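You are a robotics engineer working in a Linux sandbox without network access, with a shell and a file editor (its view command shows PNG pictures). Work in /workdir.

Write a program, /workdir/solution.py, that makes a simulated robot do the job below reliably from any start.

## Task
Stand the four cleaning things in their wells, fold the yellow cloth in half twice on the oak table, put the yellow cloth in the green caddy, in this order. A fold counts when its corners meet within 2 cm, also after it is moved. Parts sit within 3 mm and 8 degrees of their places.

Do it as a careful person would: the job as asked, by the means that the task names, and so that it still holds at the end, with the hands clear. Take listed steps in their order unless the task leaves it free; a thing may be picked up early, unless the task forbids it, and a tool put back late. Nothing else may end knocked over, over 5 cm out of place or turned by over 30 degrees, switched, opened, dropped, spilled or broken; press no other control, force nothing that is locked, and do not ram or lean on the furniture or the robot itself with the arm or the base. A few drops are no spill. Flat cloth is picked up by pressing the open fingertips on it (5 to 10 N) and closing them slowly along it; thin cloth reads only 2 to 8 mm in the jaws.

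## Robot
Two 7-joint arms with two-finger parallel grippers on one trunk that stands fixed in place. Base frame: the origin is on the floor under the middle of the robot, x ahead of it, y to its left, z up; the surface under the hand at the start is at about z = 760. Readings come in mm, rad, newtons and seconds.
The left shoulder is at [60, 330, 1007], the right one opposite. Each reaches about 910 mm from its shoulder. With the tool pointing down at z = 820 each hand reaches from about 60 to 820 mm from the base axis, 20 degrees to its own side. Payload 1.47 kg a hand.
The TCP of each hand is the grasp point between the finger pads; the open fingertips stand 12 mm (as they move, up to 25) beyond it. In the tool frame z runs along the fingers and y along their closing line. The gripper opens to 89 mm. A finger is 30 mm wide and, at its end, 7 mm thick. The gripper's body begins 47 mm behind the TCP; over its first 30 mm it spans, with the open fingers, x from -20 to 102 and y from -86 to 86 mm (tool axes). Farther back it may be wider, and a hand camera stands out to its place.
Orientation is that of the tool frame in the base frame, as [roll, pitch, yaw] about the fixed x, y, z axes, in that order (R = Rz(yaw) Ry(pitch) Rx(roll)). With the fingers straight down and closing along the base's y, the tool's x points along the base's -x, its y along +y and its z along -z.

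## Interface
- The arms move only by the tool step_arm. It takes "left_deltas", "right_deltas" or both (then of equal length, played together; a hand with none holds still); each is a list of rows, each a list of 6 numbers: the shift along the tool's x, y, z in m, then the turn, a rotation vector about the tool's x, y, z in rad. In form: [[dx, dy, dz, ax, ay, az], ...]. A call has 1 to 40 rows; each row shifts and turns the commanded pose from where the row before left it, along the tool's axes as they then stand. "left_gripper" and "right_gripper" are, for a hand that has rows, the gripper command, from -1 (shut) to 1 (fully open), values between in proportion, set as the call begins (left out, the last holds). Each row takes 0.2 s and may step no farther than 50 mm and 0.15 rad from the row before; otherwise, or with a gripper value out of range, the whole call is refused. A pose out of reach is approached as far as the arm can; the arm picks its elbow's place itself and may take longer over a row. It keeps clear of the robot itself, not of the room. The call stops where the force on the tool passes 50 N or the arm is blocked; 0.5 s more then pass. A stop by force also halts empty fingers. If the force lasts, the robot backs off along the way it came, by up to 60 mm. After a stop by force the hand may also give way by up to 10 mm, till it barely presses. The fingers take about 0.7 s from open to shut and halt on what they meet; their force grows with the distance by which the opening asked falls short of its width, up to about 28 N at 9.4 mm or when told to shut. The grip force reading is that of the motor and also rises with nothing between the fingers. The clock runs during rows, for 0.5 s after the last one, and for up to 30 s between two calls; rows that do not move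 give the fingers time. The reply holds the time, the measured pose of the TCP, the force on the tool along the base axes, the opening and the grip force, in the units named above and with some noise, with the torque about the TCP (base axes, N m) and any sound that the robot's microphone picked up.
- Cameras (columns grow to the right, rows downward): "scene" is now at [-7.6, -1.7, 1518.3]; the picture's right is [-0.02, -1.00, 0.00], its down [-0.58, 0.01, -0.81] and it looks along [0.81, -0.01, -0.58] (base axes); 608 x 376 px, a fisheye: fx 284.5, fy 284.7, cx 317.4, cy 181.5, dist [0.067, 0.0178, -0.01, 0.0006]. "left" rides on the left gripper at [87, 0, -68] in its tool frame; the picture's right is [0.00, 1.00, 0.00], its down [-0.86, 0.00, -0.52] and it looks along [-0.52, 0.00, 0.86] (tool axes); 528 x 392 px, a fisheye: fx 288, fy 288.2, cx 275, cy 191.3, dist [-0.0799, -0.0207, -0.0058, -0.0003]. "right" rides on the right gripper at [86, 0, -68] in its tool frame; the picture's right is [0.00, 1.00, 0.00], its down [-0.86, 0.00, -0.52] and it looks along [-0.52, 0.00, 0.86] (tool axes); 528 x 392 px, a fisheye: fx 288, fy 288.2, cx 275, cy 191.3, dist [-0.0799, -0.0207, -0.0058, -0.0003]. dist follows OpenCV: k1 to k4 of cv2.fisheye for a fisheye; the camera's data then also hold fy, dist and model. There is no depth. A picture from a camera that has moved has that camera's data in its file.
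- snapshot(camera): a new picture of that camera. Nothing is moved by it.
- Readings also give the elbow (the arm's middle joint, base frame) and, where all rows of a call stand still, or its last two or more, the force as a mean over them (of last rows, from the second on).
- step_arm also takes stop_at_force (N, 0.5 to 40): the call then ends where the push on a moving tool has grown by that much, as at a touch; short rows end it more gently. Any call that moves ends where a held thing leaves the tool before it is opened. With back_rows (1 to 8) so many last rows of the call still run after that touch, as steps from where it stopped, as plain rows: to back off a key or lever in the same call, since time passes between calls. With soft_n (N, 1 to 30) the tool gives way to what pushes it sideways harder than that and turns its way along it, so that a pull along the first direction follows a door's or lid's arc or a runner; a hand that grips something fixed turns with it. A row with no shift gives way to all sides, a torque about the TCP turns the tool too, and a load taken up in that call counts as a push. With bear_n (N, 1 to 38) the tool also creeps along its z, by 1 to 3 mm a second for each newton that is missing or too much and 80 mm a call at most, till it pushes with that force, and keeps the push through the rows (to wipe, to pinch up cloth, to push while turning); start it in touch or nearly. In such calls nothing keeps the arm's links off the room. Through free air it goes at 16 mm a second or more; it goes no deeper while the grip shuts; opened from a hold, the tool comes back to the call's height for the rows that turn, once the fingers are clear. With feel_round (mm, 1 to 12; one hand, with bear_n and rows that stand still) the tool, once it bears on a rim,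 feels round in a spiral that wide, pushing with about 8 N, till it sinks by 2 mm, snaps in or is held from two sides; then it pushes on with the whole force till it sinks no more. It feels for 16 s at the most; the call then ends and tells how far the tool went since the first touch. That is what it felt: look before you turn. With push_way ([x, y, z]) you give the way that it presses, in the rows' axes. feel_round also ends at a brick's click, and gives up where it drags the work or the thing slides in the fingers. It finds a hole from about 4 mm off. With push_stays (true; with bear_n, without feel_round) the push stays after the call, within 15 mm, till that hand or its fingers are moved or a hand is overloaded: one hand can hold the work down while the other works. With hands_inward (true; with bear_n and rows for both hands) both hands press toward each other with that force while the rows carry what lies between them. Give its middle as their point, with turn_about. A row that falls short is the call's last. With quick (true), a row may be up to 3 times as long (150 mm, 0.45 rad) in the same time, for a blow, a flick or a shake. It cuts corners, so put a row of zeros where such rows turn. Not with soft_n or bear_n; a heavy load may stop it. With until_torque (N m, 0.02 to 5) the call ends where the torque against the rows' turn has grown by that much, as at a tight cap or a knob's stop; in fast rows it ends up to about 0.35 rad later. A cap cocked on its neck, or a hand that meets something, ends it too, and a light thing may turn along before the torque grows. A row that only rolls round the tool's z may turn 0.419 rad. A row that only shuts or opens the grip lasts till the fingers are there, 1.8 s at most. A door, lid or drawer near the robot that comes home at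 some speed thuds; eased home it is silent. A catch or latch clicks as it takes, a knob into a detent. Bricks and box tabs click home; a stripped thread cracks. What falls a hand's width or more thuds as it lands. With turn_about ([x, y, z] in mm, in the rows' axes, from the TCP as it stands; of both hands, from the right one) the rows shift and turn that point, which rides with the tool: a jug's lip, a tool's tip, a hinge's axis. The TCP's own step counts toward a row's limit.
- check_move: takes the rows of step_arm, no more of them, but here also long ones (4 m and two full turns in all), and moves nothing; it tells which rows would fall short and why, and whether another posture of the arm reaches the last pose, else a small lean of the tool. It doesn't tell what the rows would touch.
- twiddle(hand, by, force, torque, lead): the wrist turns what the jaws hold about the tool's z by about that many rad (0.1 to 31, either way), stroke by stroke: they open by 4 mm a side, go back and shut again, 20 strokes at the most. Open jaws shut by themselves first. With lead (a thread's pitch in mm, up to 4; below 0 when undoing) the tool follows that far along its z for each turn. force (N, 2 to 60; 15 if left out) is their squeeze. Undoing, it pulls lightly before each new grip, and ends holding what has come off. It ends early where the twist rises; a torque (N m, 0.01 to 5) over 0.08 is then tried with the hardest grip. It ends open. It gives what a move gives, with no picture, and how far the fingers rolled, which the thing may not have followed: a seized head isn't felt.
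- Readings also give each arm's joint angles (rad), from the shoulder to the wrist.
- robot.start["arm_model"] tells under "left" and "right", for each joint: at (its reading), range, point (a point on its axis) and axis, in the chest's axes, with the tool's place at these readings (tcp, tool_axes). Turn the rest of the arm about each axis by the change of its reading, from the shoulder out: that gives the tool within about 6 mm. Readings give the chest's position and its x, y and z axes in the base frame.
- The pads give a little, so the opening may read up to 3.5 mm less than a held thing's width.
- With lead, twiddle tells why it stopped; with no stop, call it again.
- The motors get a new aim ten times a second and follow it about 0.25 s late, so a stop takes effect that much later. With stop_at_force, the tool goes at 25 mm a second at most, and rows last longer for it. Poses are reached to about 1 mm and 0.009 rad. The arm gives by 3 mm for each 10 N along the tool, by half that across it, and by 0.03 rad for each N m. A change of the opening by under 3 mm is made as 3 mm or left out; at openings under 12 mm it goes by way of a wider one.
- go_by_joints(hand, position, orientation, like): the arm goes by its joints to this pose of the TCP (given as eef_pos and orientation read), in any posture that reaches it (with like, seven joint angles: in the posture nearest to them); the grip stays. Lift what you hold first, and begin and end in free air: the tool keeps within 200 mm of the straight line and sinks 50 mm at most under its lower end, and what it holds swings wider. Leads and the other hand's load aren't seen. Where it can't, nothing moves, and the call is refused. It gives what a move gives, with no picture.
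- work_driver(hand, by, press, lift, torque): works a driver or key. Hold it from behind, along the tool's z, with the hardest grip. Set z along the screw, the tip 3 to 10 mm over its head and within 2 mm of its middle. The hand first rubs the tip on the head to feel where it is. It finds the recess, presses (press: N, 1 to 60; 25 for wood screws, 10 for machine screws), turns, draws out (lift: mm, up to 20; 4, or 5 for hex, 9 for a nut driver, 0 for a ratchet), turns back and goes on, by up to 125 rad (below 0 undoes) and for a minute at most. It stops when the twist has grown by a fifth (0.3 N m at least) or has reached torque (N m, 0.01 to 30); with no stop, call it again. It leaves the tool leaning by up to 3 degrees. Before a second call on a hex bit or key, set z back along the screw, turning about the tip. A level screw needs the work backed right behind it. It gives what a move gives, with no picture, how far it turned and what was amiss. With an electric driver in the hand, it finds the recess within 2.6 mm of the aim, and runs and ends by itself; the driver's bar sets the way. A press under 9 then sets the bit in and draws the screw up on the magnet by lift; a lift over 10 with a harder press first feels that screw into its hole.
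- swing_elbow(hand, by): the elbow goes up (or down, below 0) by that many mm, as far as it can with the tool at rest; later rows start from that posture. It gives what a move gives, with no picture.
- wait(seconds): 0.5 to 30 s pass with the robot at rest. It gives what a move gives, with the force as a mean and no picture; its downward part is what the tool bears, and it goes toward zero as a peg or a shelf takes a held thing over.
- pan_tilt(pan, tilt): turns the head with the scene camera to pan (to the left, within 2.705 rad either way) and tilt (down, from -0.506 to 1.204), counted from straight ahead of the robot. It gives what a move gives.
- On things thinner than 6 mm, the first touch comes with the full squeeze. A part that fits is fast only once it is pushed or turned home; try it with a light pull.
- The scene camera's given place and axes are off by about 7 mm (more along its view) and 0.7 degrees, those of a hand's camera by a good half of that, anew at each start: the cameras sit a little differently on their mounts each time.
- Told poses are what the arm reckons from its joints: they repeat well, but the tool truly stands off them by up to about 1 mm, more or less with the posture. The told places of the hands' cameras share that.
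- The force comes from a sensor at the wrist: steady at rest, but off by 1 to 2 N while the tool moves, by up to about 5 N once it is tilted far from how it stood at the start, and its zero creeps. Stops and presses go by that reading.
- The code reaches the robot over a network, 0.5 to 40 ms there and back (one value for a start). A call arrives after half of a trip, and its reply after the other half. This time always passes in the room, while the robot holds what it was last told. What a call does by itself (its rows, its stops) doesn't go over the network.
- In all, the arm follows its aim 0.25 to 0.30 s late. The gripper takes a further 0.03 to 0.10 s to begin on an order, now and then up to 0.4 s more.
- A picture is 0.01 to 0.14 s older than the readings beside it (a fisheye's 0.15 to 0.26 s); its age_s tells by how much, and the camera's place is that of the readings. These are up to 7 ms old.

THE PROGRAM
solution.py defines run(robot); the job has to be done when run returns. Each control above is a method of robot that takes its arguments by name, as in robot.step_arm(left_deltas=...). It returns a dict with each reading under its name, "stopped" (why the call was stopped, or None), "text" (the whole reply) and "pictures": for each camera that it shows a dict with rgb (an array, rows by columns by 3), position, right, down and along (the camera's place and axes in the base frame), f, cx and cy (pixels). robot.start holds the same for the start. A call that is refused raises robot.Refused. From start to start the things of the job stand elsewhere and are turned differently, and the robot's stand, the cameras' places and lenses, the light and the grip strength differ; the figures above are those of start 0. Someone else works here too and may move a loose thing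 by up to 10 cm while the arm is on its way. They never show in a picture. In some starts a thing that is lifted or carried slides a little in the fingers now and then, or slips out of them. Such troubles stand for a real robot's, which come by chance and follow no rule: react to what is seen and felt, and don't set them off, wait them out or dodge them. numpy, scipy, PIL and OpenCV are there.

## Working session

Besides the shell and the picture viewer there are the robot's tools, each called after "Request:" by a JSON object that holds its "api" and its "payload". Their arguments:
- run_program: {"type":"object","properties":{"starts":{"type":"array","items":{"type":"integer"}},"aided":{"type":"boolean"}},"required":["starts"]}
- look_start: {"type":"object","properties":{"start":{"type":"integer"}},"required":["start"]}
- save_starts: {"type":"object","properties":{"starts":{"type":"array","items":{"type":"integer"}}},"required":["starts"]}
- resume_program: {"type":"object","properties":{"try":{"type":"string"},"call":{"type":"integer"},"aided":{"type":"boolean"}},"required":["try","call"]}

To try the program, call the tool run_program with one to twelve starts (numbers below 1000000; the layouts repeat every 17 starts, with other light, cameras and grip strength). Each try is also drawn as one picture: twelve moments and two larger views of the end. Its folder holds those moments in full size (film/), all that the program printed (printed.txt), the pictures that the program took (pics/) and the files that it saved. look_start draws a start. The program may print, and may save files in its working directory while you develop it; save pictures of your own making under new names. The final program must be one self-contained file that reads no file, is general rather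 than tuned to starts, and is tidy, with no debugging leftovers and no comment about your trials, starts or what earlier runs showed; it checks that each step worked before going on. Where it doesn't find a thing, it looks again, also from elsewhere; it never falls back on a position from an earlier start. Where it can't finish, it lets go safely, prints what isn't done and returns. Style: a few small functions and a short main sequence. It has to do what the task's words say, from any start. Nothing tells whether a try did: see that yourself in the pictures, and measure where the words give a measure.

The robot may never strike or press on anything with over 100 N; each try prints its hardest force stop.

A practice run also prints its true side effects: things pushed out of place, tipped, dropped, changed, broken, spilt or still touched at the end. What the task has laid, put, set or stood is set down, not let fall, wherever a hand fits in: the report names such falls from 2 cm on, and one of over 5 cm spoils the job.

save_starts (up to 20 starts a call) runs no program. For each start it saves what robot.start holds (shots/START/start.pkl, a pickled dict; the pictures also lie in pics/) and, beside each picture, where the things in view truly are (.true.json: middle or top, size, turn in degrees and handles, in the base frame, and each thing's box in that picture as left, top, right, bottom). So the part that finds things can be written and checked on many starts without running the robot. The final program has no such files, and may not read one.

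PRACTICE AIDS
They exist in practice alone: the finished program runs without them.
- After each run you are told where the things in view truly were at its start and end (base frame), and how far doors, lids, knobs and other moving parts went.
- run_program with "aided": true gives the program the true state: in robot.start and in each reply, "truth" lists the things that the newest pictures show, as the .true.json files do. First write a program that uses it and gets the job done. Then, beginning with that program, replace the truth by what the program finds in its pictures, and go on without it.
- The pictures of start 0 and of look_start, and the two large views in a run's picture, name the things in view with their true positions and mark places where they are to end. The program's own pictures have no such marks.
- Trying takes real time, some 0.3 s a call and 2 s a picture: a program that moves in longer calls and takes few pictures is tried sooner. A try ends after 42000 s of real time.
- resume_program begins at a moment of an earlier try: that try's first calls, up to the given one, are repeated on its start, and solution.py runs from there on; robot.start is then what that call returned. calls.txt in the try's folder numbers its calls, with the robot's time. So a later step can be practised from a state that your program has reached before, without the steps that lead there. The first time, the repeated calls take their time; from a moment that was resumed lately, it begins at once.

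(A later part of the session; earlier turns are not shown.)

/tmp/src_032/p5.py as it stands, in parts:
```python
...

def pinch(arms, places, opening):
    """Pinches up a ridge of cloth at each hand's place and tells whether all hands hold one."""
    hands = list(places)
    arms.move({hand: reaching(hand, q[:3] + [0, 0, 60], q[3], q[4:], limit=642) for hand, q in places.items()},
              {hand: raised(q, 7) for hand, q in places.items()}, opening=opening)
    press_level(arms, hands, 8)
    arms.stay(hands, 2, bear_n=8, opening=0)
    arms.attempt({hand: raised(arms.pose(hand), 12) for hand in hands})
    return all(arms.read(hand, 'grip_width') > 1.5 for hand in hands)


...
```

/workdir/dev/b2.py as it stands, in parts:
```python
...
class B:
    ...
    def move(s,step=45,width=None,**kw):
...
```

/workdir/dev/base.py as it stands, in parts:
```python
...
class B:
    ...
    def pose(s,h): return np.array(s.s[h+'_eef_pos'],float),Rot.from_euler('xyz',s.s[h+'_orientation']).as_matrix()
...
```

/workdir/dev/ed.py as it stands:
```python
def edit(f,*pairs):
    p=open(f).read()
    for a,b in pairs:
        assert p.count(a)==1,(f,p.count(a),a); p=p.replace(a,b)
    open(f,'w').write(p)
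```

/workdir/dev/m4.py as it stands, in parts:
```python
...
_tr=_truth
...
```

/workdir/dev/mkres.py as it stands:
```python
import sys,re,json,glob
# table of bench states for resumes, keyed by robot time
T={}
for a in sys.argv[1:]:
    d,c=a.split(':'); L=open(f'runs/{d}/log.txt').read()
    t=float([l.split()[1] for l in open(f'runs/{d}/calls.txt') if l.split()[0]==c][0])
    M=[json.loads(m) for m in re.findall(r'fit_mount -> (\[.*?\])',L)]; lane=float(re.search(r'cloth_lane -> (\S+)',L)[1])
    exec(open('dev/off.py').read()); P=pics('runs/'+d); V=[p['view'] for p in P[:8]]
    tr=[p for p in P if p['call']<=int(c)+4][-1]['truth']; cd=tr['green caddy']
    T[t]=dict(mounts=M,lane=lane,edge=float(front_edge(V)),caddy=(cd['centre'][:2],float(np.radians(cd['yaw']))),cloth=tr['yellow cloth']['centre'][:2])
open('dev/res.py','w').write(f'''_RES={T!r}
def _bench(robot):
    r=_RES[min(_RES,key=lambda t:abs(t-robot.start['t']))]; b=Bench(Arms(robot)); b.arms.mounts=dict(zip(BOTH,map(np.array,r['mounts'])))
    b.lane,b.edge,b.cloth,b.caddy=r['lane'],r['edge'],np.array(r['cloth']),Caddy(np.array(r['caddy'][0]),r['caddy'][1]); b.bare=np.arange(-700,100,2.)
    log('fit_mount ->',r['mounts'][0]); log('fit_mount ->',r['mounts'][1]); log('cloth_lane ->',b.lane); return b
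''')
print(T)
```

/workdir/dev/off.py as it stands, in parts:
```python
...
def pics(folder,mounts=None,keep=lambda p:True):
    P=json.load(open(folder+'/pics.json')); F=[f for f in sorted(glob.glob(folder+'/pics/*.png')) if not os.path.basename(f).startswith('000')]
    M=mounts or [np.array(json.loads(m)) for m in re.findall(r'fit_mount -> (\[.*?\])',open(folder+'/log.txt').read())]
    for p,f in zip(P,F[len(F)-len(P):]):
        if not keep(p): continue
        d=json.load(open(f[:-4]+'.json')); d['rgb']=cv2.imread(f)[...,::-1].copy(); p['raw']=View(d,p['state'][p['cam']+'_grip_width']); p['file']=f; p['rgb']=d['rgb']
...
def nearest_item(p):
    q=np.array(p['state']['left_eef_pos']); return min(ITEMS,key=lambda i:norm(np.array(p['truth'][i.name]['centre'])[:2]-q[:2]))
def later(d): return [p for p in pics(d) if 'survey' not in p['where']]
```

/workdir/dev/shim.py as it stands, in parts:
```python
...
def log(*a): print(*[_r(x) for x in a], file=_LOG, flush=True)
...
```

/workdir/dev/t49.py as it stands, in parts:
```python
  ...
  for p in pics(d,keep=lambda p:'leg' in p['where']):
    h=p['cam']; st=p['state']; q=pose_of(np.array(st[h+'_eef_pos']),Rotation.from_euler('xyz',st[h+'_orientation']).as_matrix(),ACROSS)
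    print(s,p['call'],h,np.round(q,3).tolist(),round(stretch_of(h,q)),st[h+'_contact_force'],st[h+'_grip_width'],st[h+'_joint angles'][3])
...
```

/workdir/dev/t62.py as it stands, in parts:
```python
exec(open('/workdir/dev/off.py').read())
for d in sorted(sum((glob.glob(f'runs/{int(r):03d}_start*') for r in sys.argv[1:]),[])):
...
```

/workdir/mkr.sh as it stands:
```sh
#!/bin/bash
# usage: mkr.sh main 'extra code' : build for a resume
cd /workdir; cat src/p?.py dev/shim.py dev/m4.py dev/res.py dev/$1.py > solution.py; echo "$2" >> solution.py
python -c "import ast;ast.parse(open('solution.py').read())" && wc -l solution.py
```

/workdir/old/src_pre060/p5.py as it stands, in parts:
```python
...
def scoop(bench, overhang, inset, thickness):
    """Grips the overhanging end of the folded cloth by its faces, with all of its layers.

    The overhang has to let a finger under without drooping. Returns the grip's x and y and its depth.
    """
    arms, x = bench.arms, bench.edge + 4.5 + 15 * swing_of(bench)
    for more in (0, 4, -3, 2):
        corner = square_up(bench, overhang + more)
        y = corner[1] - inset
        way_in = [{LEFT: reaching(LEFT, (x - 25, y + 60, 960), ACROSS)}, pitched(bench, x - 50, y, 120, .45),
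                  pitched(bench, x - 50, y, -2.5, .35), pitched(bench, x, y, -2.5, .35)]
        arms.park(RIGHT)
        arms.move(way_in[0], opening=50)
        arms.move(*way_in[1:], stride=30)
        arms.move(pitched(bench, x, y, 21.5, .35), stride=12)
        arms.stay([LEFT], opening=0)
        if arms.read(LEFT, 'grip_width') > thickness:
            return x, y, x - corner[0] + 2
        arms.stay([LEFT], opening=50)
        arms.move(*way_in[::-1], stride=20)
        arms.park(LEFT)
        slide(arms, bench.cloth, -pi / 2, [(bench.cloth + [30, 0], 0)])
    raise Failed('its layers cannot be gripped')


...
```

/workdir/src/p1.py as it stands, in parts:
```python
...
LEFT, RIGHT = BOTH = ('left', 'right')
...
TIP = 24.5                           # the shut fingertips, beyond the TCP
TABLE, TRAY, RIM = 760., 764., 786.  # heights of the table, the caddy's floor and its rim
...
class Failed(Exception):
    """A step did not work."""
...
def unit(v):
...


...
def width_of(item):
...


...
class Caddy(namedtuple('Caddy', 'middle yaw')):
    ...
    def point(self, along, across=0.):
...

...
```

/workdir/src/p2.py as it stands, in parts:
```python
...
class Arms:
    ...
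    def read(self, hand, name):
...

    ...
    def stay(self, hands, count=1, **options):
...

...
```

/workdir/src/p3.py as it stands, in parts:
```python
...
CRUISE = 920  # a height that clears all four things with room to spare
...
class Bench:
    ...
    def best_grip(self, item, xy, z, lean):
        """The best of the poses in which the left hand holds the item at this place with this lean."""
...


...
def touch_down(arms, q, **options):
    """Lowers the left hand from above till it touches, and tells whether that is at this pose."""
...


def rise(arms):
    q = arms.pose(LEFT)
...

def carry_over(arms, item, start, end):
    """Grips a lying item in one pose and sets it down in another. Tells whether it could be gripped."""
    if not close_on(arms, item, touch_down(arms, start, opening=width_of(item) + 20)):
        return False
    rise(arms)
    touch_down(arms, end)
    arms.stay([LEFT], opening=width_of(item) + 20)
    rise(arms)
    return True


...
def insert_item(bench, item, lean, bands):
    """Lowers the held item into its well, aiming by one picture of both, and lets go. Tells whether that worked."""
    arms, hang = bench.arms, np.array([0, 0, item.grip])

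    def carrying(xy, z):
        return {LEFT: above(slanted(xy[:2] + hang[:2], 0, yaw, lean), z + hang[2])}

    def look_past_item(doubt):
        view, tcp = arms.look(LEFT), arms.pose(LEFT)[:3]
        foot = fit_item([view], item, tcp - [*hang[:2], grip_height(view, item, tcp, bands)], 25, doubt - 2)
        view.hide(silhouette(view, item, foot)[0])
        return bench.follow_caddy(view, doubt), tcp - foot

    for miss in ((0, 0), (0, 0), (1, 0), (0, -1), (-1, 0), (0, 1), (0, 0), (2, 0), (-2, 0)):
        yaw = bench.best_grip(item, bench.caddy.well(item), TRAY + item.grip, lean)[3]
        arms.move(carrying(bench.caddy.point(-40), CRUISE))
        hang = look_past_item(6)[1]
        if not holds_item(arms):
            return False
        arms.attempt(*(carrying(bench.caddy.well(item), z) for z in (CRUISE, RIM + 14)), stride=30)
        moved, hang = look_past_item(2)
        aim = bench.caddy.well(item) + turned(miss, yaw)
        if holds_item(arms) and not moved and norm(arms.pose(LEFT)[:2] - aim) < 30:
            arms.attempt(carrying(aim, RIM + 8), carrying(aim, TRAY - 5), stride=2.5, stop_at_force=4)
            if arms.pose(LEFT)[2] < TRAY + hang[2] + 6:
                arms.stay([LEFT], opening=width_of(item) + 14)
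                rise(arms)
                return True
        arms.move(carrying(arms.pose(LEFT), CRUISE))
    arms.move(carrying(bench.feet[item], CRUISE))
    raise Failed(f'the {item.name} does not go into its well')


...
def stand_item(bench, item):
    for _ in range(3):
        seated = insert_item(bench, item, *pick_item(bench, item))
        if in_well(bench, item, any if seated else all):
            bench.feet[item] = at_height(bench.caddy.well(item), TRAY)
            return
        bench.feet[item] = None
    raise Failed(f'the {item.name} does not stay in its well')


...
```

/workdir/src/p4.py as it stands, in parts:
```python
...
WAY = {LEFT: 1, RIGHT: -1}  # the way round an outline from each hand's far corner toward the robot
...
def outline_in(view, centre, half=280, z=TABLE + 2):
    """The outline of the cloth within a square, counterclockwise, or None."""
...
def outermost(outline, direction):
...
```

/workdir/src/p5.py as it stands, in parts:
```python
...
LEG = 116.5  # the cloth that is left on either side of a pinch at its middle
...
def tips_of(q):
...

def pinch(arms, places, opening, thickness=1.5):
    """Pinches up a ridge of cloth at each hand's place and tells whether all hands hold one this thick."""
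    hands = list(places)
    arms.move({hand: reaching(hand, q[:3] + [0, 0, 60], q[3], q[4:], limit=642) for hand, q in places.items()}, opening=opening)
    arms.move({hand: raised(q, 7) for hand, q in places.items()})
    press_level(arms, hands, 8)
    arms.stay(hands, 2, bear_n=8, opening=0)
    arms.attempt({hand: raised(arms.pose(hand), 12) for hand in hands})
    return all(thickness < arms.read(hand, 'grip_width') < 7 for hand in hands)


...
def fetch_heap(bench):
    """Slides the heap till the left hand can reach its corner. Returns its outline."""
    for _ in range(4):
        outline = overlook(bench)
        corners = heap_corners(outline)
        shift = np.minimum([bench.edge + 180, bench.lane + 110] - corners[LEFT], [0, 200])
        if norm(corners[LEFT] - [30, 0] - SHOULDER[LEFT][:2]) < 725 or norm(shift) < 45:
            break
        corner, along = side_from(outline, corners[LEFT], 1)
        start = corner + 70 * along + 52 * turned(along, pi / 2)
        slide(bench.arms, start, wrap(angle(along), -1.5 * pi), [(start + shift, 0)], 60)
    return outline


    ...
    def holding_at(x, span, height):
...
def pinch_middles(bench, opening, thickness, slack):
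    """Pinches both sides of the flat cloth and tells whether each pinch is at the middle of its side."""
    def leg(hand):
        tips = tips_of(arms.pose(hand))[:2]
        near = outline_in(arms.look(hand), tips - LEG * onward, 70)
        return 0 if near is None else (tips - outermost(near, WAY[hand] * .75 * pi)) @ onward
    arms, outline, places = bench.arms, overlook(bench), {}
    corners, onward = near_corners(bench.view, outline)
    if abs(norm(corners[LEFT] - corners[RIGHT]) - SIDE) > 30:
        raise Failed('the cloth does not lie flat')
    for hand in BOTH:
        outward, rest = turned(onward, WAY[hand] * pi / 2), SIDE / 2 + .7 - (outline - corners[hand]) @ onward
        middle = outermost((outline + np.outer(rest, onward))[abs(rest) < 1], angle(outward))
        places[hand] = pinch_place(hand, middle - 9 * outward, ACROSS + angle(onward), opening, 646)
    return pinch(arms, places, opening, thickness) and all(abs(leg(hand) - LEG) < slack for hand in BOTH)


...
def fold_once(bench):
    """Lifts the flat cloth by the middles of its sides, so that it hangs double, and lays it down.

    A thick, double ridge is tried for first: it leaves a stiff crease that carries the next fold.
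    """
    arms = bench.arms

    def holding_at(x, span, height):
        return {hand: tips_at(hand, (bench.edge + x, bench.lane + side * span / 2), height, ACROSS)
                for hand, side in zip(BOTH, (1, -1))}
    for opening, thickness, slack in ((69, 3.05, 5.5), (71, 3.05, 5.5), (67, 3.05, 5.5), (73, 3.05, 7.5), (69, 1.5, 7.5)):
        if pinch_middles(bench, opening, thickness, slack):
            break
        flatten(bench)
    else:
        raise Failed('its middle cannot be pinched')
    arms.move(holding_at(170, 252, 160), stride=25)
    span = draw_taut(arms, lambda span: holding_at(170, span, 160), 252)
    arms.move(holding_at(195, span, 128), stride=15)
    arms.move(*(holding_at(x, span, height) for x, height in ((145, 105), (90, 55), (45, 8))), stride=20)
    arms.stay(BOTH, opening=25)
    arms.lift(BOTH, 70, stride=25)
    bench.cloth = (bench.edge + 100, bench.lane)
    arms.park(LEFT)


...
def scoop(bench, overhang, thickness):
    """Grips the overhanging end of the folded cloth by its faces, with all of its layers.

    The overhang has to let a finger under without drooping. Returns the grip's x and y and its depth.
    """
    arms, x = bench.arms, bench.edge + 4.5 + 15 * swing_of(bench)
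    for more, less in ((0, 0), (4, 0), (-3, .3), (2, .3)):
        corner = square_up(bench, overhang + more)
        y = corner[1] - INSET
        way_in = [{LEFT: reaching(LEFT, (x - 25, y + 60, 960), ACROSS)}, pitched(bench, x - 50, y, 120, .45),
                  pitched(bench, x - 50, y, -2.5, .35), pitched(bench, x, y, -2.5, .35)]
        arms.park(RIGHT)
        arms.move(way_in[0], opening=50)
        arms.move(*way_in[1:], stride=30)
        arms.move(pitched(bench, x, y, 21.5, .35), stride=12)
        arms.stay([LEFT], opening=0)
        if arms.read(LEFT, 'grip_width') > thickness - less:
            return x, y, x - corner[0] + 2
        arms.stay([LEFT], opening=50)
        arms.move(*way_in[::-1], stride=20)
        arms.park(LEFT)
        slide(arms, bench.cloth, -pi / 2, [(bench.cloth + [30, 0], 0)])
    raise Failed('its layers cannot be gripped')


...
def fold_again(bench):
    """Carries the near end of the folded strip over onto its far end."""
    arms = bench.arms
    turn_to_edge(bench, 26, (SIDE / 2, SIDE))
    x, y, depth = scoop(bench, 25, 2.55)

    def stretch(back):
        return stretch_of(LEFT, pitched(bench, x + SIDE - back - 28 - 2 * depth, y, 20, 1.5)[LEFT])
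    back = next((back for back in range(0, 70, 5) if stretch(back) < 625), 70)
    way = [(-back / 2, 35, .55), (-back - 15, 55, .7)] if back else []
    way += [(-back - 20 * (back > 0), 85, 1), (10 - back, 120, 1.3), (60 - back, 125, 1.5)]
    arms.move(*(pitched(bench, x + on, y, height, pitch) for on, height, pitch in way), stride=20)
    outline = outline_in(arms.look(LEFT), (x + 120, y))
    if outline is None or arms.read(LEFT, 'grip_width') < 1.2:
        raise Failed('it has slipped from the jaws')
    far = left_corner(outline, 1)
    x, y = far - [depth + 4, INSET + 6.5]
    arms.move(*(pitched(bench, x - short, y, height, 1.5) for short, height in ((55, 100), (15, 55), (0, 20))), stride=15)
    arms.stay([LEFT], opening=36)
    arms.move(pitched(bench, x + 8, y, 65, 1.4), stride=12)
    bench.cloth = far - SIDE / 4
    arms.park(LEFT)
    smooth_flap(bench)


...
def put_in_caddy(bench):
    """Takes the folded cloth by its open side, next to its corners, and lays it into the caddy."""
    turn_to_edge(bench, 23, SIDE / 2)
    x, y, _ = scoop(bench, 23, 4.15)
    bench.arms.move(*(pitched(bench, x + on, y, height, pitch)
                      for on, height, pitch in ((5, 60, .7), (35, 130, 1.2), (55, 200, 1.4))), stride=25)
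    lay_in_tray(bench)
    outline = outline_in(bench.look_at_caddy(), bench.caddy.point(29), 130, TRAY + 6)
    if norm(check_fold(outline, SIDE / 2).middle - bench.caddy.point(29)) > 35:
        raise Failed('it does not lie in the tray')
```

```bash
cd /workdir && ./mkr.sh r9 '_DS=0;_WAY=[(15,[(195,128)]),(12,[(160,107)]),(12,[(135,104)]),(12,[(110,101)]),(20,[(80,55),(45,8)])]'
```

```text
1434 solution.py
```

Request:
{"api": "resume_program", "payload": {"try": "066_start154", "call": 244, "aided": true}}

```text
start 154: the program ran to its end; ended at 364 s after 7 calls; force stops 0; side effects: none; picture: runs/074_start154/film.png
truly, at the start (base frame, mm): green caddy middle [561.0, 137.0, 773.0], turned 74.0 degrees; screen spray middle [745.0, 388.0, 818.0], turned -130.0 degrees; alcohol bottle middle [471.0, 366.0, 805.0], turned 39.0 degrees; swab tube middle [521.0, 478.0, 804.0], turned 45.0 degrees; lens brush middle [592.0, 329.0, 805.0], turned -108.0 degrees; yellow cloth middle [640.0, -189.0, 777.0], its own corners [[630.0, -119.0, 775.0], [603.0, -195.0, 761.0], [634.0, -328.0, 761.0], [720.0, -107.0, 761.0]], 31% lying open; green caddy top [569.0, 165.0, 764.0], turned 74.0 degrees
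truly, at the end (base frame, mm): green caddy middle [561.0, 137.0, 773.0], turned 74.0 degrees; screen spray middle [472.0, 65.0, 822.0], turned -169.0 degrees; alcohol bottle middle [524.0, 50.0, 809.0], turned 11.0 degrees; swab tube middle [570.0, 37.0, 808.0], turned 6.0 degrees; lens brush middle [609.0, 25.0, 809.0], turned -128.0 degrees; yellow cloth middle [522.0, -224.0, 764.0], its own corners [[590.0, -76.0, 763.0], [576.0, -366.0, 761.0], [596.0, -369.0, 761.0], [593.0, -80.0, 764.0]], 48% lying open; green caddy top [569.0, 165.0, 764.0], turned 74.0 degrees; fan tester switch middle [755.0, 58.0, 788.0], turned to -9.0 degrees (shut -9.0, open 9.0); parts dish middle [765.0, -490.0, 770.0], turned -90.0 degrees; fan tester middle [791.0, 50.0, 776.0], turned -90.0 degrees; cross screwdriver middle [505.0, -730.0, 775.0], turned -88.0 degrees; fan tester battery middle [832.0, 50.0, 771.0], turned -90.0 degrees; mains connector middle [765.0, 173.0, 767.0], turned 0.0 degrees; brick cover middle [630.0, -715.0, 797.0], turned -94.0 degrees; grey power brick middle [630.0, -715.0, 777.0], turned -94.0 degrees; base cover middle [891.0, -269.0, 800.0], turned -94.0 degrees
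truly, parts that move: fan tester switch turns from -9 (shut) to 9 (open) degrees: -9 at the start, -9 to -9 on the way, -9 at the end; current dial turns from 0 (shut) to 240 (open) degrees: -0 at the start, -0 to -0 on the way, -0 at the end
```

Request:
{"api": "resume_program", "payload": {"try": "057_start112", "call": 185, "aided": true}}

```text
start 112: the program ran to its end; ended at 298 s after 7 calls; force stops 0; side effects: none; picture: runs/075_start112/film.png
truly, at the start (base frame, mm): green caddy middle [552.0, 147.0, 773.0], turned -91.0 degrees; screen spray middle [729.0, 434.0, 818.0], turned 142.0 degrees; alcohol bottle middle [712.0, 151.0, 805.0], turned 37.0 degrees; swab tube middle [567.0, 341.0, 804.0], turned -79.0 degrees; lens brush middle [691.0, 222.0, 805.0], turned -98.0 degrees; yellow cloth middle [577.0, -186.0, 776.0], its own corners [[580.0, -130.0, 769.0], [535.0, -189.0, 761.0], [580.0, -310.0, 761.0], [661.0, -107.0, 761.0]], 27% lying open; green caddy top [551.0, 118.0, 764.0], turned -91.0 degrees
truly, at the end (base frame, mm): green caddy middle [554.0, 147.0, 773.0], turned -91.0 degrees; screen spray middle [622.0, 240.0, 822.0], turned 122.0 degrees; alcohol bottle middle [568.0, 241.0, 809.0], turned 51.0 degrees; swab tube middle [519.0, 243.0, 808.0], turned -83.0 degrees; lens brush middle [478.0, 243.0, 809.0], turned 177.0 degrees; yellow cloth middle [514.0, -210.0, 763.0], its own corners [[589.0, -64.0, 761.0], [566.0, -355.0, 761.0], [571.0, -365.0, 761.0], [592.0, -69.0, 762.0]], 48% lying open; green caddy top [553.0, 118.0, 764.0], turned -91.0 degrees; fan tester switch middle [755.0, 8.0, 788.0], turned to -9.0 degrees (shut -9.0, open 9.0); fan tester middle [790.0, 0.0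, 776.0], turned -90.0 degrees; mains connector middle [765.0, 123.0, 767.0], turned 0.0 degrees; fan tester battery middle [832.0, 0.0, 771.0], turned -90.0 degrees; case screw middle [868.0, -242.0, 802.0], turned -31.0 degrees; base cover middle [891.0, -319.0, 800.0], turned -94.0 degrees; power brick middle [891.0, -325.0, 780.0], turned -94.0 degrees; current dial middle [877.0, 73.0, 825.0], turned to -0.0 degrees (shut 0.0, open 240.0); cross screwdriver middle [505.0, -780.0, 775.0], turned -88.0 degrees
truly, parts that move: fan tester switch turns from -9 (shut) to 9 (open) degrees: -9 at the start, -9 to -9 on the way, -9 at the end; current dial turns from 0 (shut) to 240 (open) degrees: -0 at the start, -0 to -0 on the way, -0 at the end
```

```bash
cd /workdir; for d in $(ls -d runs/* | tail -2); do echo $d; grep -E "hang|^at|FINAL|XX|EXC" $d/log.txt | cut -c1-190; done
```

```text
runs/074_start154
hang 273.9 T [[602, -72, 800], [580, -357, 809], [605, -369, 805], [608, -77, 803]] gaps [8, 28, 286, 292] max 297 0.1
at [195, 128] [628.5, -81.0, 912.4, -4.7, 0.1, -0.1] T [[631, -72, 768], [599, -358, 779], [623, -370, 773], [637, -76, 771]] gaps [8, 27, 288, 294] max 298 0.11
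at [160, 107] [593.9, -83.3, 891.1, -4.7, 0.0, 0.0] T [[623, -72, 761], [585, -359, 761], [614, -369, 761], [627, -77, 761]] gaps [6, 31, 290, 292] max 297 0.17
at [135, 104] [569.9, -83.1, 888.3, -4.7, -0.0, 0.0] T [[618, -74, 762], [587, -366, 761], [610, -371, 761], [620, -78, 761]] gaps [5, 24, 294, 293] max 297 0.22
at [110, 101] [544.3, -82.5, 885.8, -4.7, -0.0, -0.0] T [[595, -74, 761], [569, -366, 761], [593, -371, 761], [597, -78, 761]] gaps [4, 25, 293, 293] max 297 0.22
at [45, 8] [479.8, -83.9, 793.2, -4.7, -0.0, -0.0] T [[591, -76, 763], [571, -367, 761], [590, -371, 761], [593, -80, 764]] gaps [5, 19, 292, 291] max 295 0.43
FINAL T [[590, -76, 763], [576, -366, 761], [596, -369, 761], [593, -80, 764]] gaps [5, 20, 290, 289] max 293 0.48
runs/075_start112
hang 278.3 T [[600, -60, 799], [582, -340, 808], [592, -361, 819], [607, -66, 803]] gaps [10, 26, 281, 296] max 302 0.08
at [195, 128] [627.1, -64.5, 913.1, -4.7, 0.1, -0.0] T [[629, -61, 767], [605, -339, 777], [616, -362, 787], [633, -67, 771]] gaps [8, 27, 279, 296] max 302 0.08
at [160, 107] [592.2, -66.1, 890.9, -4.7, 0.0, 0.0] T [[621, -62, 761], [582, -341, 761], [587, -359, 764], [623, -67, 761]] gaps [5, 19, 282, 294] max 299 0.12
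at [135, 104] [567.9, -67.4, 888.6, -4.7, -0.0, 0.0] T [[612, -63, 761], [582, -348, 761], [579, -360, 761], [614, -67, 761]] gaps [4, 12, 287, 295] max 299 0.17
at [110, 101] [542.8, -66.8, 885.1, -4.7, 0.0, -0.0] T [[591, -63, 761], [569, -350, 761], [568, -363, 761], [593, -67, 761]] gaps [4, 13, 288, 297] max 301 0.19
at [45, 8] [476.5, -66.9, 792.2, -4.7, -0.0, 0.0] T [[589, -64, 761], [566, -354, 761], [571, -366, 761], [592, -69, 762]] gaps [6, 13, 291, 298] max 303 0.42
FINAL T [[589, -64, 761], [566, -355, 761], [571, -365, 761], [592, -69, 762]] gaps [6, 11, 292, 297] max 302 0.48
```

```bash
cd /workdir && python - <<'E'
exec(open('dev/off.py').read())
for d in sorted(glob.glob('runs/0[56]*_start*')):
    if int(d[5:8]) not in (55,57,59,60,66): continue
    L=open(d+'/log.txt').read()
    A=re.findall(r'pinch -> (\w+).*? w (\S+) (\S+) c (\d+).*\n   legs (\[.*?\]).*\npinch_middles -> (\w+)',L)
    if not A: continue
    P=pics(d,keep=lambda p:'leg' in p['where']); out=[]
    for ok,wl,wr,c,legs,acc in A:
        legs=json.loads(legs); e=[]
        for p in P:
            if int(c)<p['call']<=int(c)+4:
                h=p['cam']; s=p['state']; ax=Rotation.from_euler('xyz',s[h+'_orientation']).as_matrix(); tips=(np.array(s[h+'_eef_pos'])+TIP*ax[:,2])[:2]
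                on=unit(ax[:2,1]); on*=np.sign(on[0]); near=outline_in(p['view'],tips-116.5*on,70)
                e.append(round(float((tips-outermost(near,WAY[h]*.75*pi))@on-legs[BOTH.index(h)]),1))
        out.append(f"{wl}/{wr} {legs[0]}/{legs[1]} e{e} {acc[0]}".replace(', ',','))
    f=re.findall(r'fold_once -> None T (\[\[.*?\]\])',L); f=np.array(json.loads(f[0])) if f else None
    print(d[5:].replace('start',''),' | '.join(out),'' if f is None else f'=> {f[3,0]-f[0,0]} {f[2,0]-f[1,0]}', 'FLAP' if 'has_flap -> True' in L else '')
E
```

```text
055_103 4.5/3.1 117.3/115.1 e[-0.7,0.4] T => 3 9 
055_104 3.6/3.2 118.9/115.4 e[-0.3,-1.9] T => 3 5 
055_109 3.5/3.5 117.3/113.8 e[1.1,-1.3] T => 3 6 
055_110 3.6/3.3 116.2/116.4 e[0.5,0.1] T => 3 5 
055_113 3.5/2.3 118.6/113.2 e[] F | 3.5/2.7 118.4/114.0 e[] F | 3.5/2.7 118.7/114.7 e[] F | 3.9/2.7 118.3/114.3 e[] F | 3.5/2.3 119.0/114.2 e[2.5,2.3] T => 2 2 
055_114 4.0/3.5 96.3/114.7 e[1.5] F | 4.0/4.0 95.1/115.4 e[1.3] F | 3.5/4.4 102.3/116.3 e[1.9] F | 4.0/4.0 98.8/115.9 e[1.4] F | 3.5/4.0 97.7/115.3 e[1.7] F  
055_116 4.0/3.1 117.1/115.1 e[-0.5,0.4] T => 2 5 
055_118 3.6/3.2 116.5/114.9 e[-2.0,0.6] T => 4 5 
057_107 4.4/4.1 117.4/115.2 e[-4.2,0.2] T => -23 0 
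057_111 30.4/3.1 126.4/116.4 e[] F | 4.0/4.0 117.6/116.3 e[-0.0,3.2] T => -10 4 
057_112 3.6/4.4 118.2/113.8 e[3.2,1.7] T => 1 18 
057_114 3.5/3.5 117.5/115.7 e[0.2,-1.2] T => 0 3 
057_115 3.6/4.1 116.8/114.8 e[-1.4,-1.3] T => 2 4 
057_116 3.6/3.1 117.1/114.3 e[0.4,0.2] T => 3 5 
057_121 3.6/4.0 116.3/115.1 e[0.3,1.4] T => 2 4 
057_132 3.6/3.6 117.0/115.4 e[-2.6,0.1] T => 2 8 
057_133 4.0/4.0 116.6/115.7 e[-3.1,1.8] T => 3 6 
057_94 30.4/3.2 124.6/114.8 e[] F | 4.0/3.2 118.6/116.7 e[-1.1,0.8] T => 1 5 
059_21 3.6/3.1 116.7/114.8 e[0.5,1.7] T => -1 9 
059_22 3.6/3.2 116.5/114.0 e[2.1,1.5] T => -2 6 
059_26 3.7/3.7 118.1/116.8 e[0.2,0.4] T => 2 3 
059_39 4.4/3.1 115.9/114.5 e[-0.6,-0.2] T => -4 4 
059_4 4.4/4.0 117.5/113.0 e[-0.1,0.5] T => 1 7 
059_43 3.6/3.6 116.9/115.5 e[-1.3,-0.9] T => 0 6 
059_5 3.7/3.7 117.7/113.8 e[-2.5,2.7] T => 3 7 
059_9 3.6/3.1 118.0/116.2 e[1.0,-0.9] T => 0 2 
060_136 4.3/3.6 116.4/113.7 e[0.1,-1.2] T => 3 6 
060_138 3.5/4.1 117.0/115.7 e[-1.4,3.9] T => 1 5 
060_140 3.6/4.0 116.6/115.1 e[-0.2,0.4] T => 0 6 
060_141 3.6/3.2 117.2/114.0 e[-0.9,1.5] T => 2 2 
060_143 4.0/3.2 116.1/115.5 e[-1.6,1.0] T => 2 5 
060_145 3.9/3.1 117.1/115.6 e[-2.8,-0.4] T => 2 3 
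060_148 3.6/4.0 114.1/115.4 e[-1.2,1.1] T => -1 5 
060_149 3.7/4.1 118.0/115.8 e[-1.4,-2.3] T => 2 6 
060_150 3.5/4.0 116.4/115.7 e[2.1,1.8] T => 2 5 
066_141 4.4/4.0 117.1/115.3 e[-0.5,1.2] T => 0 4 
066_151 3.6/3.6 118.8/114.9 e[-0.4,-2.4] T => 1 5 
066_152 4.4/3.2 116.3/114.0 e[0.2,2.5] T => 3 3 
066_153 4.1/4.1 116.3/115.6 e[-1.0,2.9] T => 3 6 
066_154 3.9/2.7 116.8/113.2 e[] F | 3.9/3.3 118.2/109.4 e[1.3,2.1] F | 3.9/3.6 118.7/110.7 e[0.7,1.8] T => 2 28 
066_156 3.4/3.0 116.6/116.4 e[] F | 4.2/3.0 116.6/116.1 e[] F | 4.2/4.2 116.7/115.3 e[-2.3,1.2] T => 2 3 
066_157 4.5/3.5 116.8/114.9 e[-1.5,-1.3] T => 4 7 
066_158 4.5/3.8 116.7/114.5 e[-0.3,0.0] T => -4 5 
066_159 4.4/3.9 116.3/114.5 e[0.9,1.0] T => -2 6 FLAP
066_163 4.3/3.1 118.7/115.8 e[-2.3,-0.3] T => 0 4 
066_164 3.6/2.3 114.5/114.0 e[] F | 3.9/2.9 115.6/115.5 e[] F | 4.4/2.3 117.0/114.5 e[] F | 3.9/2.9 116.5/114.1 e[] F | 3.9/2.3 115.9/115.7 e[-0.3,-0.2] T => 2 5 
```

```bash
cd /workdir && python - <<'E'
import glob,re,collections
A=collections.Counter();B=collections.Counter()
for d in sorted(glob.glob('runs/0[3-6]*_start*')):
    if int(d[5:8]) not in (34,43,50,51,55,57,59,60,66): continue
    try: L=open(d+'/log.txt').read()
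    except: continue
    if 'fold_once ->' not in L: continue
    a,_,b=L.split('fold_once ->')[1].partition('fold_again ->')
    a,b=(re.findall(r'shut (\S+)',x) for x in (a,b)); A.update(a); B.update(b)
    if len(a)>1 or len(b)>1: print(d[5:],a,b)
print(sorted(A.items())); print(sorted(B.items()))
E
```

```text
034_start48 ['2.9'] ['3.2', '4.1', '2.3']
043_start60 ['2.3', '2.3', '2.0'] []
043_start64 ['2.9'] ['3.6', '4.0', '3.6']
050_start76 ['2.5', '2.5', '2.9'] ['4.3']
050_start81 ['2.8'] ['4.0', '4.3']
050_start82 ['2.7'] ['4.0', '4.4']
051_start99 ['2.4', '2.9'] ['4.4']
055_start104 ['2.8'] ['4.0', '4.4']
055_start110 ['2.4', '9.9'] ['4.5']
057_start121 ['2.9'] ['4.0', '4.4']
057_start132 ['2.3', '2.9'] ['4.0', '4.4']
060_start141 ['2.4', '2.4', '2.4', '2.4'] []
060_start148 ['2.9'] ['4.0', '4.3']
060_start150 ['2.8'] ['4.0', '4.5']
066_start151 ['2.8'] ['4.0', '4.4']
066_start154 ['2.7'] ['3.9', '4.5']
[('2.0', 1), ('2.3', 3), ('2.4', 6), ('2.5', 2), ('2.6', 2), ('2.7', 16), ('2.8', 23), ('2.9', 37), ('3.0', 3), ('9.9', 1)]
[('2.3', 1), ('3.2', 1), ('3.6', 2), ('3.9', 1), ('4.0', 9), ('4.1', 1), ('4.3', 21), ('4.4', 40), ('4.5', 17), ('4.6', 1), ('4.8', 1)]
```

```bash
cd /workdir && for d in 055_start110 057_start132 043_start60 051_start99; do echo $d; sed -n '/fold_once ->/,/fold_again/p' runs/$d/log.txt | grep -E "square_up|shut|scoop|fold_again" | cut -c1-165 | head -7; done; ls runs/043_start60 runs/051_start99
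```

```text
055_start110
square_up -> [458.0, -78.0] T [[455, -81, 757], [748, -85, 761], [755, -79, 762], [459, -78, 760]] gaps [6, 9, 293, 296] max 300 0.48 c 219 t 331.5
   shut 2.4 28.3
square_up -> [458.6, -77.4] T [[455, -80, 745], [742, -81, 761], [748, -75, 762], [457, -76, 752]] gaps [8, 9, 287, 291] max 294 0.47 c 244 t 376.2
   shut 9.9 27.8
scoop -> [487.0, -129.4, 30.4] T [[455, -88, 781], [742, -81, 761], [748, -75, 762], [460, -82, 782]] gaps [8, 9, 288, 289] max 294 0.46 w 9.9 0.0 c 250 t 390.1
fold_again -> None T [[626, -75, 768], [633, -73, 761], [639, -66, 763], [632, -66, 765]] gaps [11, 9, 10, 7] max 17 0.25 c 261 t 409.0
057_start132
square_up -> [370.5, -157.5] T [[363, -164, 759], [655, -172, 761], [662, -165, 761], [368, -162, 762]] gaps [6, 10, 292, 294] max 299 0.48 c 212 t 303.2
   shut 2.3 27.7
square_up -> [357.8, -157.7] T [[358, -161, 757], [647, -168, 761], [654, -161, 761], [363, -156, 761]] gaps [8, 10, 289, 291] max 296 0.48 c 237 t 350.9
   shut 2.9 28.1
scoop -> [389.6, -209.7, 33.8] T [[363, -166, 779], [647, -168, 761], [654, -161, 761], [368, -160, 779]] gaps [8, 10, 285, 287] max 292 0.46 w 2.9 0.0 c 243 t 362.6
fold_again -> None T [[592, -169, 767], [589, -165, 761], [595, -158, 762], [592, -166, 765]] gaps [4, 9, 8, 9] max 12 0.25 c 254 t 380.0
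043_start60
square_up -> [413.2, -103.2] T [[412, -106, 770], [702, -107, 761], [708, -106, 762], [422, -99, 765]] gaps [13, 6, 290, 286] max 296 0.47 c 196 t 304.9
   shut 2.3 28.0
square_up -> [414.1, -96.4] T [[404, -103, 751], [693, -106, 761], [699, -105, 762], [410, -99, 762]] gaps [13, 6, 289, 289] max 295 0.46 c 221 t 350.9
   shut 2.3 27.8
square_up -> [414.8, -97.7] T [[411, -100, 765], [701, -105, 761], [707, -104, 762], [416, -100, 765]] gaps [5, 6, 290, 291] max 296 0.46 c 246 t 397.4
   shut 2.0 27.9
XX scoop Failed('its layers cannot be gripped') line [993] l[470.2, 130.0, 1000.0] F[-0.1, -0.2, 0.0] w49.5 r[590.1, -165.1, 845.3] F[-0.2, 0.5, 0.2] w75.6 T [[440, 
051_start99
square_up -> [364.6, -170.0] T [[362, -177, 759], [658, -183, 761], [662, -180, 761], [367, -175, 764]] gaps [7, 5, 296, 295] max 300 0.47 c 287 t 450.8
   shut 2.4 28.4
square_up -> [353.4, -172.1] T [[357, -178, 758], [650, -178, 761], [652, -175, 761], [361, -174, 761]] gaps [6, 4, 293, 291] max 295 0.48 c 312 t 496.5
   shut 2.9 27.8
scoop -> [385.9, -224.1, 34.5] T [[362, -180, 784], [650, -178, 761], [652, -175, 761], [367, -176, 786]] gaps [7, 4, 289, 286] max 291 0.47 w 2.9 0.0 c 318 t 508.1
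fold_again -> None T [[589, -174, 768], [591, -171, 761], [593, -167, 762], [588, -173, 766]] gaps [2, 5, 8, 9] max 10 0.25 c 329 t 524.7
runs/043_start60:
calls.txt
film.png
log.txt
pics.json
printed.txt
solution.py

runs/051_start99:
calls.txt
film.png
log.txt
pics.json
printed.txt
solution.py
```

```bash
cd /workdir && cp -r src old/src_066 && python - <<'E'
exec(open('dev/ed.py').read())
edit('src/p5.py',
("def pinch(arms, places, opening, thickness=1.5):\n    \"\"\"Pinches up a ridge of cloth at each hand's place and tells whether all hands hold one this thick.\"\"\"",
 "def pinch(arms, places, opening):\n    \"\"\"Pinches up a ridge of cloth at each hand's place and tells whether all hands hold one.\"\"\""),
("return all(thickness < arms.read(hand, 'grip_width') < 7 for hand in hands)","return all(1.5 < arms.read(hand, 'grip_width') < 7 for hand in hands)"),
("    return pinch(arms, places, opening, thickness) and all(abs(leg(hand) - LEG) < slack for hand in BOTH)",
 "    held = pinch(arms, places, opening) and arms.read(LEFT, 'grip_width') > thickness\n    return held and all(abs(leg(hand) - LEG) < slack for hand in BOTH)"),
("    A thick, double ridge is tried for first: it leaves a stiff crease that carries the next fold.\n",
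 "    A thick, double ridge in the left hand is tried for first: it leaves a stiff crease that carries the next fold.\n    The corners are dragged along the table before the rest comes down, so that none is tucked under.\n"),
("    arms.move(holding_at(195, span, 128), stride=15)\n    arms.move(*(holding_at(x, span, height) for x, height in ((145, 105), (90, 55), (45, 8))), stride=20)\n",
 "    for x, height in ((195, 128), (160, 107), (135, 104), (110, 101)):\n        arms.move(holding_at(x, span, height), stride=12)\n    arms.move(holding_at(80, span, 55), holding_at(45, span, 8), stride=20)\n"),
("    for more, less in ((0, 0), (4, 0), (-3, .3), (2, .3)):","    for more in (0, 4, -3, 2):"),
("> thickness - less:","> thickness:"),
("scoop(bench, 25, 2.55)","scoop(bench, 25, 2.2)"),
("scoop(bench, 23, 4.15)","scoop(bench, 23, 3.8)"),
)
edit('src/p3.py',
("    for miss in ((0, 0), (0, 0), (1, 0), (0, -1), (-1, 0), (0, 1), (0, 0), (2, 0), (-2, 0)):","    for miss in ((0, 0), (0, 0), (1, -1), (-1, 1)):"),
("    arms.move(carrying(bench.feet[item], CRUISE))\n    raise Failed(f'the {item.name} does not go into its well')\n",
 "    put_back(bench, item, carrying(bench.feet[item], TABLE)[LEFT])\n    return False\n"),
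)
E
grep -n "touch_down" src/p3.py; cat dev/m7.py | head -30
```

```text
99:def touch_down(arms, q, **options):
125:    if not close_on(arms, item, touch_down(arms, start, opening=width_of(item) + 20)):
128:    touch_down(arms, end)
165:        touch_down(arms, start, opening=0)
# items only; every item is let fall once on its way, to exercise the recovery
STEPS=STEPS[:2]; _rng=np.random.default_rng(); _dropped=set(); _ins=insert_item
def insert_item(bench,item,lean,height):
    if item in _dropped: return _ins(bench,item,lean,height)
    _dropped.add(item); a=bench.arms; q=a.pose(LEFT); u=_rng.uniform()
    yaw=bench.best_grip(item,bench.caddy.well(item),TRAY+item.grip,lean)[3]
    g=above(slanted(bench.caddy.point(-40),0,yaw,lean),CRUISE+30+height); w=above(slanted(bench.caddy.well(item),0,yaw,lean),RIM+14+height)
    if u<.45: s=_rng.uniform(0,.9); a.move({LEFT:q+s*(g-q)}); a.attempt({LEFT:q+(s+.1)*(g-q)},opening=width_of(item)+6); kind='way%.1f'%s
    elif u<.75: a.move({LEFT:g}); a.attempt({LEFT:g+[*_rng.normal(0,5,2),0,0,0,0]},opening=width_of(item)+6); kind='tray'
    else: s=_rng.uniform(0,1); t=raised(w,(1-s)*104); a.move({LEFT:g},{LEFT:above(w,CRUISE+height)},{LEFT:t}); a.attempt({LEFT:t+[*_rng.normal(0,3,2),0,0,0,0]},opening=width_of(item)+8); a.lift([LEFT],60); kind='well%.1f'%s
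    a.stay([LEFT],4,opening=0); a.lift([LEFT],20); log('DROP',item,kind,a.pose(LEFT)[:3])
_si=stand_item
def stand_item(bench,item):
    _si(bench,item)
_watch('look_for','carry_over','locate','raise_fallen')
_tr7=_truth
def _truth(n,a):
    it=[x for x in a if isinstance(x,Item)]
    return _tr7(n,a)+([_T[it[0].name]['yaw']] if it else [])
```

```bash
cd /workdir && python - <<'E'
import glob,re,collections
C=collections.Counter()
for d in sorted(glob.glob('runs/0[56]*_start*')):
    if int(d[5:8]) not in (57,60,66): continue
    L=open(d+'/log.txt').read()
    for m in re.finditer(r'pick_item (.*?) ->.*?\n((?:   .*\n)*)(XX )?insert_item (.*)',L):
        n=m[2].count("['stop_at_force']"); C[n]+=1
        if n!=1 or 'True' not in m[4]: print(d[5:],m[1],n,m[4][:60])
print(C)
exec(open('dev/ed.py').read())
edit('src/p3.py',
("    put_back(bench, item, carrying(bench.feet[item], TABLE)[LEFT])\n","    set_down(arms, item, bench.best_grip(item, bench.caddy.point(40), TRAY + item.grip, lean))\n"),
("((0, 0), (0, 0), (1, -1), (-1, 1))","((0, 0), (0, 0), (1, 0), (0, -1), (-1, 1))"),
("    touch_down(arms, end)\n    arms.stay([LEFT], opening=width_of(item) + 20)\n    rise(arms)\n    return True\n","    set_down(arms, item, end)\n    return True\n"),
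("def carry_over(","def set_down(arms, item, q):\n    touch_down(arms, q)\n    arms.stay([LEFT], opening=width_of(item) + 20)\n    rise(arms)\n\n\ndef carry_over("),
("""    \"\"\"Lowers the held item into its well, aiming by one picture of both, and lets go. Tells whether that worked.\"\"\"""",
"""    \"\"\"Lowers the held item into its well, aiming by one picture of both, and lets go. Tells whether that worked.

    An item that does not go in is stood in the tray, to be gripped anew.
    \"\"\""""),
("    for _ in range(3):\n        seated","    for _ in range(4):\n        seated"),
)
E
cat > dev/r10.py <<'E'
def _body(robot):
    global turn_to_edge,scoop
    bench=_bench(robot); t,s=turn_to_edge,scoop; x,y=tips_of(bench.arms.pose(LEFT))[:2]; log('held',*_tr('overlook',[]))
    turn_to_edge=lambda *a:None; scoop=lambda *a:(x,y,x-_CX+2)
    fold_again(bench); log('FINAL',*_tr('overlook',[]))
E
python dev/mkres.py 057_start132:218 055_start110:225 >/dev/null; ./mkr.sh r10 '_CX=370.5'
```

```text
057_start111 swab tube 2 swab tube -> True T [577.0, 188.0, 808.0] 0 c 73 t 119.5
057_start111 alcohol bottle 2 alcohol bottle -> True T [625.0, 175.0, 809.0] 0 c 102 t 158
057_start112 lens brush 3 lens brush -> True T [476.0, 242.0, 809.0] 0 c 60 t 104.4
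057_start114 swab tube 2 swab tube -> True T [518.0, 64.0, 808.0] 0 c 72 t 106.4
057_start115 lens brush 2 lens brush -> True T [468.0, 101.0, 809.0] 0 c 51 t 82.4
057_start116 lens brush 3 lens brush -> True T [650.0, 82.0, 809.0] 0 c 59 t 96.1
057_start116 swab tube 3 swab tube -> True T [650.0, 41.0, 808.0] 0 c 96 t 149.2
057_start116 alcohol bottle 2 alcohol bottle -> True T [650.0, -8.0, 809.0] 0 c 125 t 193.
057_start121 screen spray 2 screen spray -> True T [681.0, 92.0, 822.0] 0 c 114 t 167.1
057_start132 alcohol bottle 2 alcohol bottle -> True T [553.0, 104.0, 809.0] 0 c 94 t 140.
060_start138 screen spray 3 screen spray -> True T [680.0, 92.0, 822.0] 0 c 130 t 195.5
060_start140 lens brush 3 lens brush -> True T [377.0, 255.0, 809.0] 0 c 59 t 92.2
060_start141 lens brush 2 lens brush -> True T [616.0, 337.0, 809.0] 0 c 51 t 77.5
060_start141 swab tube 4 swab tube -> True T [621.0, 298.0, 808.0] 0 c 96 t 142.4
060_start144 alcohol bottle 0 alcohol bottle -> False T [618.0, 53.0, 779.0] 90 c 86 t 126
060_start145 lens brush 2 lens brush -> True T [536.0, 201.0, 809.0] 0 c 60 t 99.0
060_start148 lens brush 0 lens brush -> True T [476.0, 60.0, 809.0] 0 c 43 t 68.3
060_start149 swab tube 2 swab tube -> True T [508.0, 101.0, 808.0] 0 c 73 t 114.0
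066_start141 lens brush 2 lens brush -> True T [616.0, 336.0, 809.0] 0 c 51 t 81.3
066_start144 screen spray 9 Failed('the screen spray does not go into its well') line [7
066_start151 lens brush 0 lens brush -> True T [489.0, 137.0, 809.0] 0 c 44 t 79.8
066_start151 swab tube 2 swab tube -> True T [531.0, 138.0, 808.0] 0 c 73 t 121.1
066_start156 lens brush 2 lens brush -> True T [484.0, 246.0, 809.0] 0 c 52 t 92.6
066_start158 screen spray 2 screen spray -> True T [634.0, 191.0, 822.0] 0 c 114 t 185.4
066_start159 lens brush 2 lens brush -> True T [471.0, 184.0, 809.0] 0 c 51 t 85.0
066_start163 lens brush 3 lens brush -> True T [476.0, 243.0, 809.0] 0 c 60 t 102.2
Counter({1: 101, 2: 15, 3: 6, 0: 3, 4: 1, 9: 1})
1440 solution.py
```

Request:
{"api": "resume_program", "payload": {"try": "057_start132", "call": 218, "aided": true}}

```text
start 132: the program ran to its end; ended at 334 s after 11 calls; force stops 0; side effects: none; picture: runs/076_start132/film.png
truly, at the start (base frame, mm): green caddy middle [546.0, 8.0, 773.0], turned -89.0 degrees; screen spray middle [439.0, 278.0, 818.0], turned 171.0 degrees; alcohol bottle middle [774.0, 129.0, 805.0], turned 175.0 degrees; swab tube middle [584.0, 246.0, 804.0], turned 39.0 degrees; lens brush middle [687.0, 153.0, 805.0], turned -61.0 degrees; yellow cloth middle [590.0, -317.0, 776.0], its own corners [[612.0, -248.0, 761.0], [553.0, -302.0, 761.0], [550.0, -438.0, 761.0], [698.0, -287.0, 761.0]], 27% lying open; green caddy top [546.0, -21.0, 764.0], turned -89.0 degrees; mains connector middle [715.0, 23.0, 767.0], turned 0.0 degrees
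truly, at the end (base frame, mm): green caddy middle [545.0, 9.0, 773.0], turned -89.0 degrees; screen spray middle [609.0, 105.0, 822.0], turned -177.0 degrees; alcohol bottle middle [553.0, 104.0, 809.0], turned -168.0 degrees; swab tube middle [506.0, 102.0, 808.0], turned 48.0 degrees; lens brush middle [464.0, 101.0, 809.0], turned -40.0 degrees; yellow cloth middle [507.0, -225.0, 764.0], its own corners [[581.0, -164.0, 766.0], [570.0, -160.0, 761.0], [577.0, -152.0, 762.0], [582.0, -164.0, 765.0]], 26% lying open; oak table top [920.0, -470.0, 760.0], turned -90.0 degrees; green caddy top [545.0, -20.0, 764.0], turned -89.0 degrees; mains connector middle [715.0, 23.0, 767.0], turned 0.0 degrees; fan tester switch middle [705.0, -92.0, 788.0], turned to -9.0 degrees (shut -9.0, open 9.0); fan tester middle [740.0, -100.0, 776.0], turned -90.0 degrees; load switch middle [829.0, 31.0, 818.0], turned to -9.0 degrees (shut -9.0, open 9.0); current dial middle [827.0, -27.0, 825.0], turned to -0.0 degrees (shut 0.0, open 240.0); fan tester battery middle [782.0, -100.0, 771.0], turned -90.0 degrees
truly, parts that move: fan tester switch turns from -9 (shut) to 9 (open) degrees: -9 at the start, -9 to -9 on the way, -9 at the end; load switch turns from -9 (shut) to 9 (open) degrees: -9 at the start, -9 to -9 on the way, -9 at the end; current dial turns from 0 (shut) to 240 (open) degrees: -0 at the start, -0 to -0 on the way, -0 at the end; quiet fan rotor turns from 0 (shut) to 360 (open) degrees: 0 at the start, 0 to 0 on the way, 0 at the end; blower rotor turns from 0 (shut) to 360 (open) degrees: 0 at the start, 0 to 0 on the way, 0 at the end
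```

```bash
cd /workdir && ./mkr.sh r10 '_CX=458.0'
```

```text
1440 solution.py
```

Request:
{"api": "resume_program", "payload": {"try": "055_start110", "call": 225, "aided": true}}

```text
start 110: the program ran to its end; ended at 361 s after 11 calls; force stops 0; side effects: none; picture: runs/077_start110/film.png
truly, at the start (base frame, mm): green caddy middle [640.0, 100.0, 773.0], turned -86.0 degrees; screen spray middle [625.0, 379.0, 818.0], turned 126.0 degrees; alcohol bottle middle [735.0, 457.0, 805.0], turned -103.0 degrees; swab tube middle [537.0, 500.0, 804.0], turned 22.0 degrees; lens brush middle [742.0, 324.0, 805.0], turned -67.0 degrees; yellow cloth middle [684.0, -161.0, 776.0], its own corners [[696.0, -92.0, 765.0], [648.0, -161.0, 761.0], [687.0, -288.0, 767.0], [781.0, -112.0, 761.0]], 25% lying open; green caddy top [642.0, 71.0, 764.0], turned -86.0 degrees
truly, at the end (base frame, mm): green caddy middle [641.0, 100.0, 773.0], turned -86.0 degrees; screen spray middle [702.0, 198.0, 822.0], turned 126.0 degrees; alcohol bottle middle [645.0, 194.0, 809.0], turned -110.0 degrees; swab tube middle [598.0, 191.0, 808.0], turned 4.0 degrees; lens brush middle [557.0, 189.0, 809.0], turned -83.0 degrees; yellow cloth middle [561.0, -144.0, 765.0], its own corners [[629.0, -80.0, 767.0], [627.0, -80.0, 761.0], [633.0, -73.0, 762.0], [631.0, -78.0, 764.0]], 24% lying open; oak table top [1020.0, -320.0, 760.0], turned -90.0 degrees; green caddy top [643.0, 71.0, 764.0], turned -86.0 degrees; fan tester switch middle [805.0, 58.0, 788.0], turned to -9.0 degrees (shut -9.0, open 9.0); mains connector middle [815.0, 174.0, 767.0], turned 0.0 degrees; fan tester middle [840.0, 50.0, 776.0], turned -90.0 degrees
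truly, parts that move: current dial turns from 0 (shut) to 240 (open) degrees: -0 at the start, -0 to -0 on the way, -0 at the end; fan tester switch turns from -9 (shut) to 9 (open) degrees: -9 at the start, -9 to -9 on the way, -9 at the end
```

```bash
cd /workdir; for d in $(ls -d runs/* | tail -2); do echo $d; grep -E "held|flap|FINAL|XX|EXC" $d/log.txt | cut -c1-190; done
```

```text
runs/076_start132
held T [[369, -168, 783], [655, -172, 761], [662, -165, 761], [377, -162, 785]] gaps [10, 10, 287, 286] max 294 0.46
has_flap -> False c 11 t 333.6
smooth_flap -> None T [[581, -164, 766], [570, -160, 761], [577, -152, 762], [582, -164, 765]] gaps [1, 11, 13, 13] max 13 0.26 c 11 t 333.6
FINAL T [[581, -164, 766], [570, -160, 761], [577, -152, 762], [582, -164, 765]] gaps [1, 11, 13, 13] max 13 0.26
runs/077_start110
held T [[458, -84, 775], [748, -85, 761], [755, -79, 762], [463, -80, 775]] gaps [6, 9, 290, 292] max 297 0.47
has_flap -> False c 11 t 360.7
smooth_flap -> None T [[629, -80, 767], [627, -80, 761], [633, -73, 762], [631, -78, 764]] gaps [4, 9, 6, 6] max 9 0.24 c 11 t 360.7
FINAL T [[629, -80, 767], [627, -80, 761], [633, -73, 762], [631, -78, 764]] gaps [4, 9, 6, 6] max 9 0.24
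```

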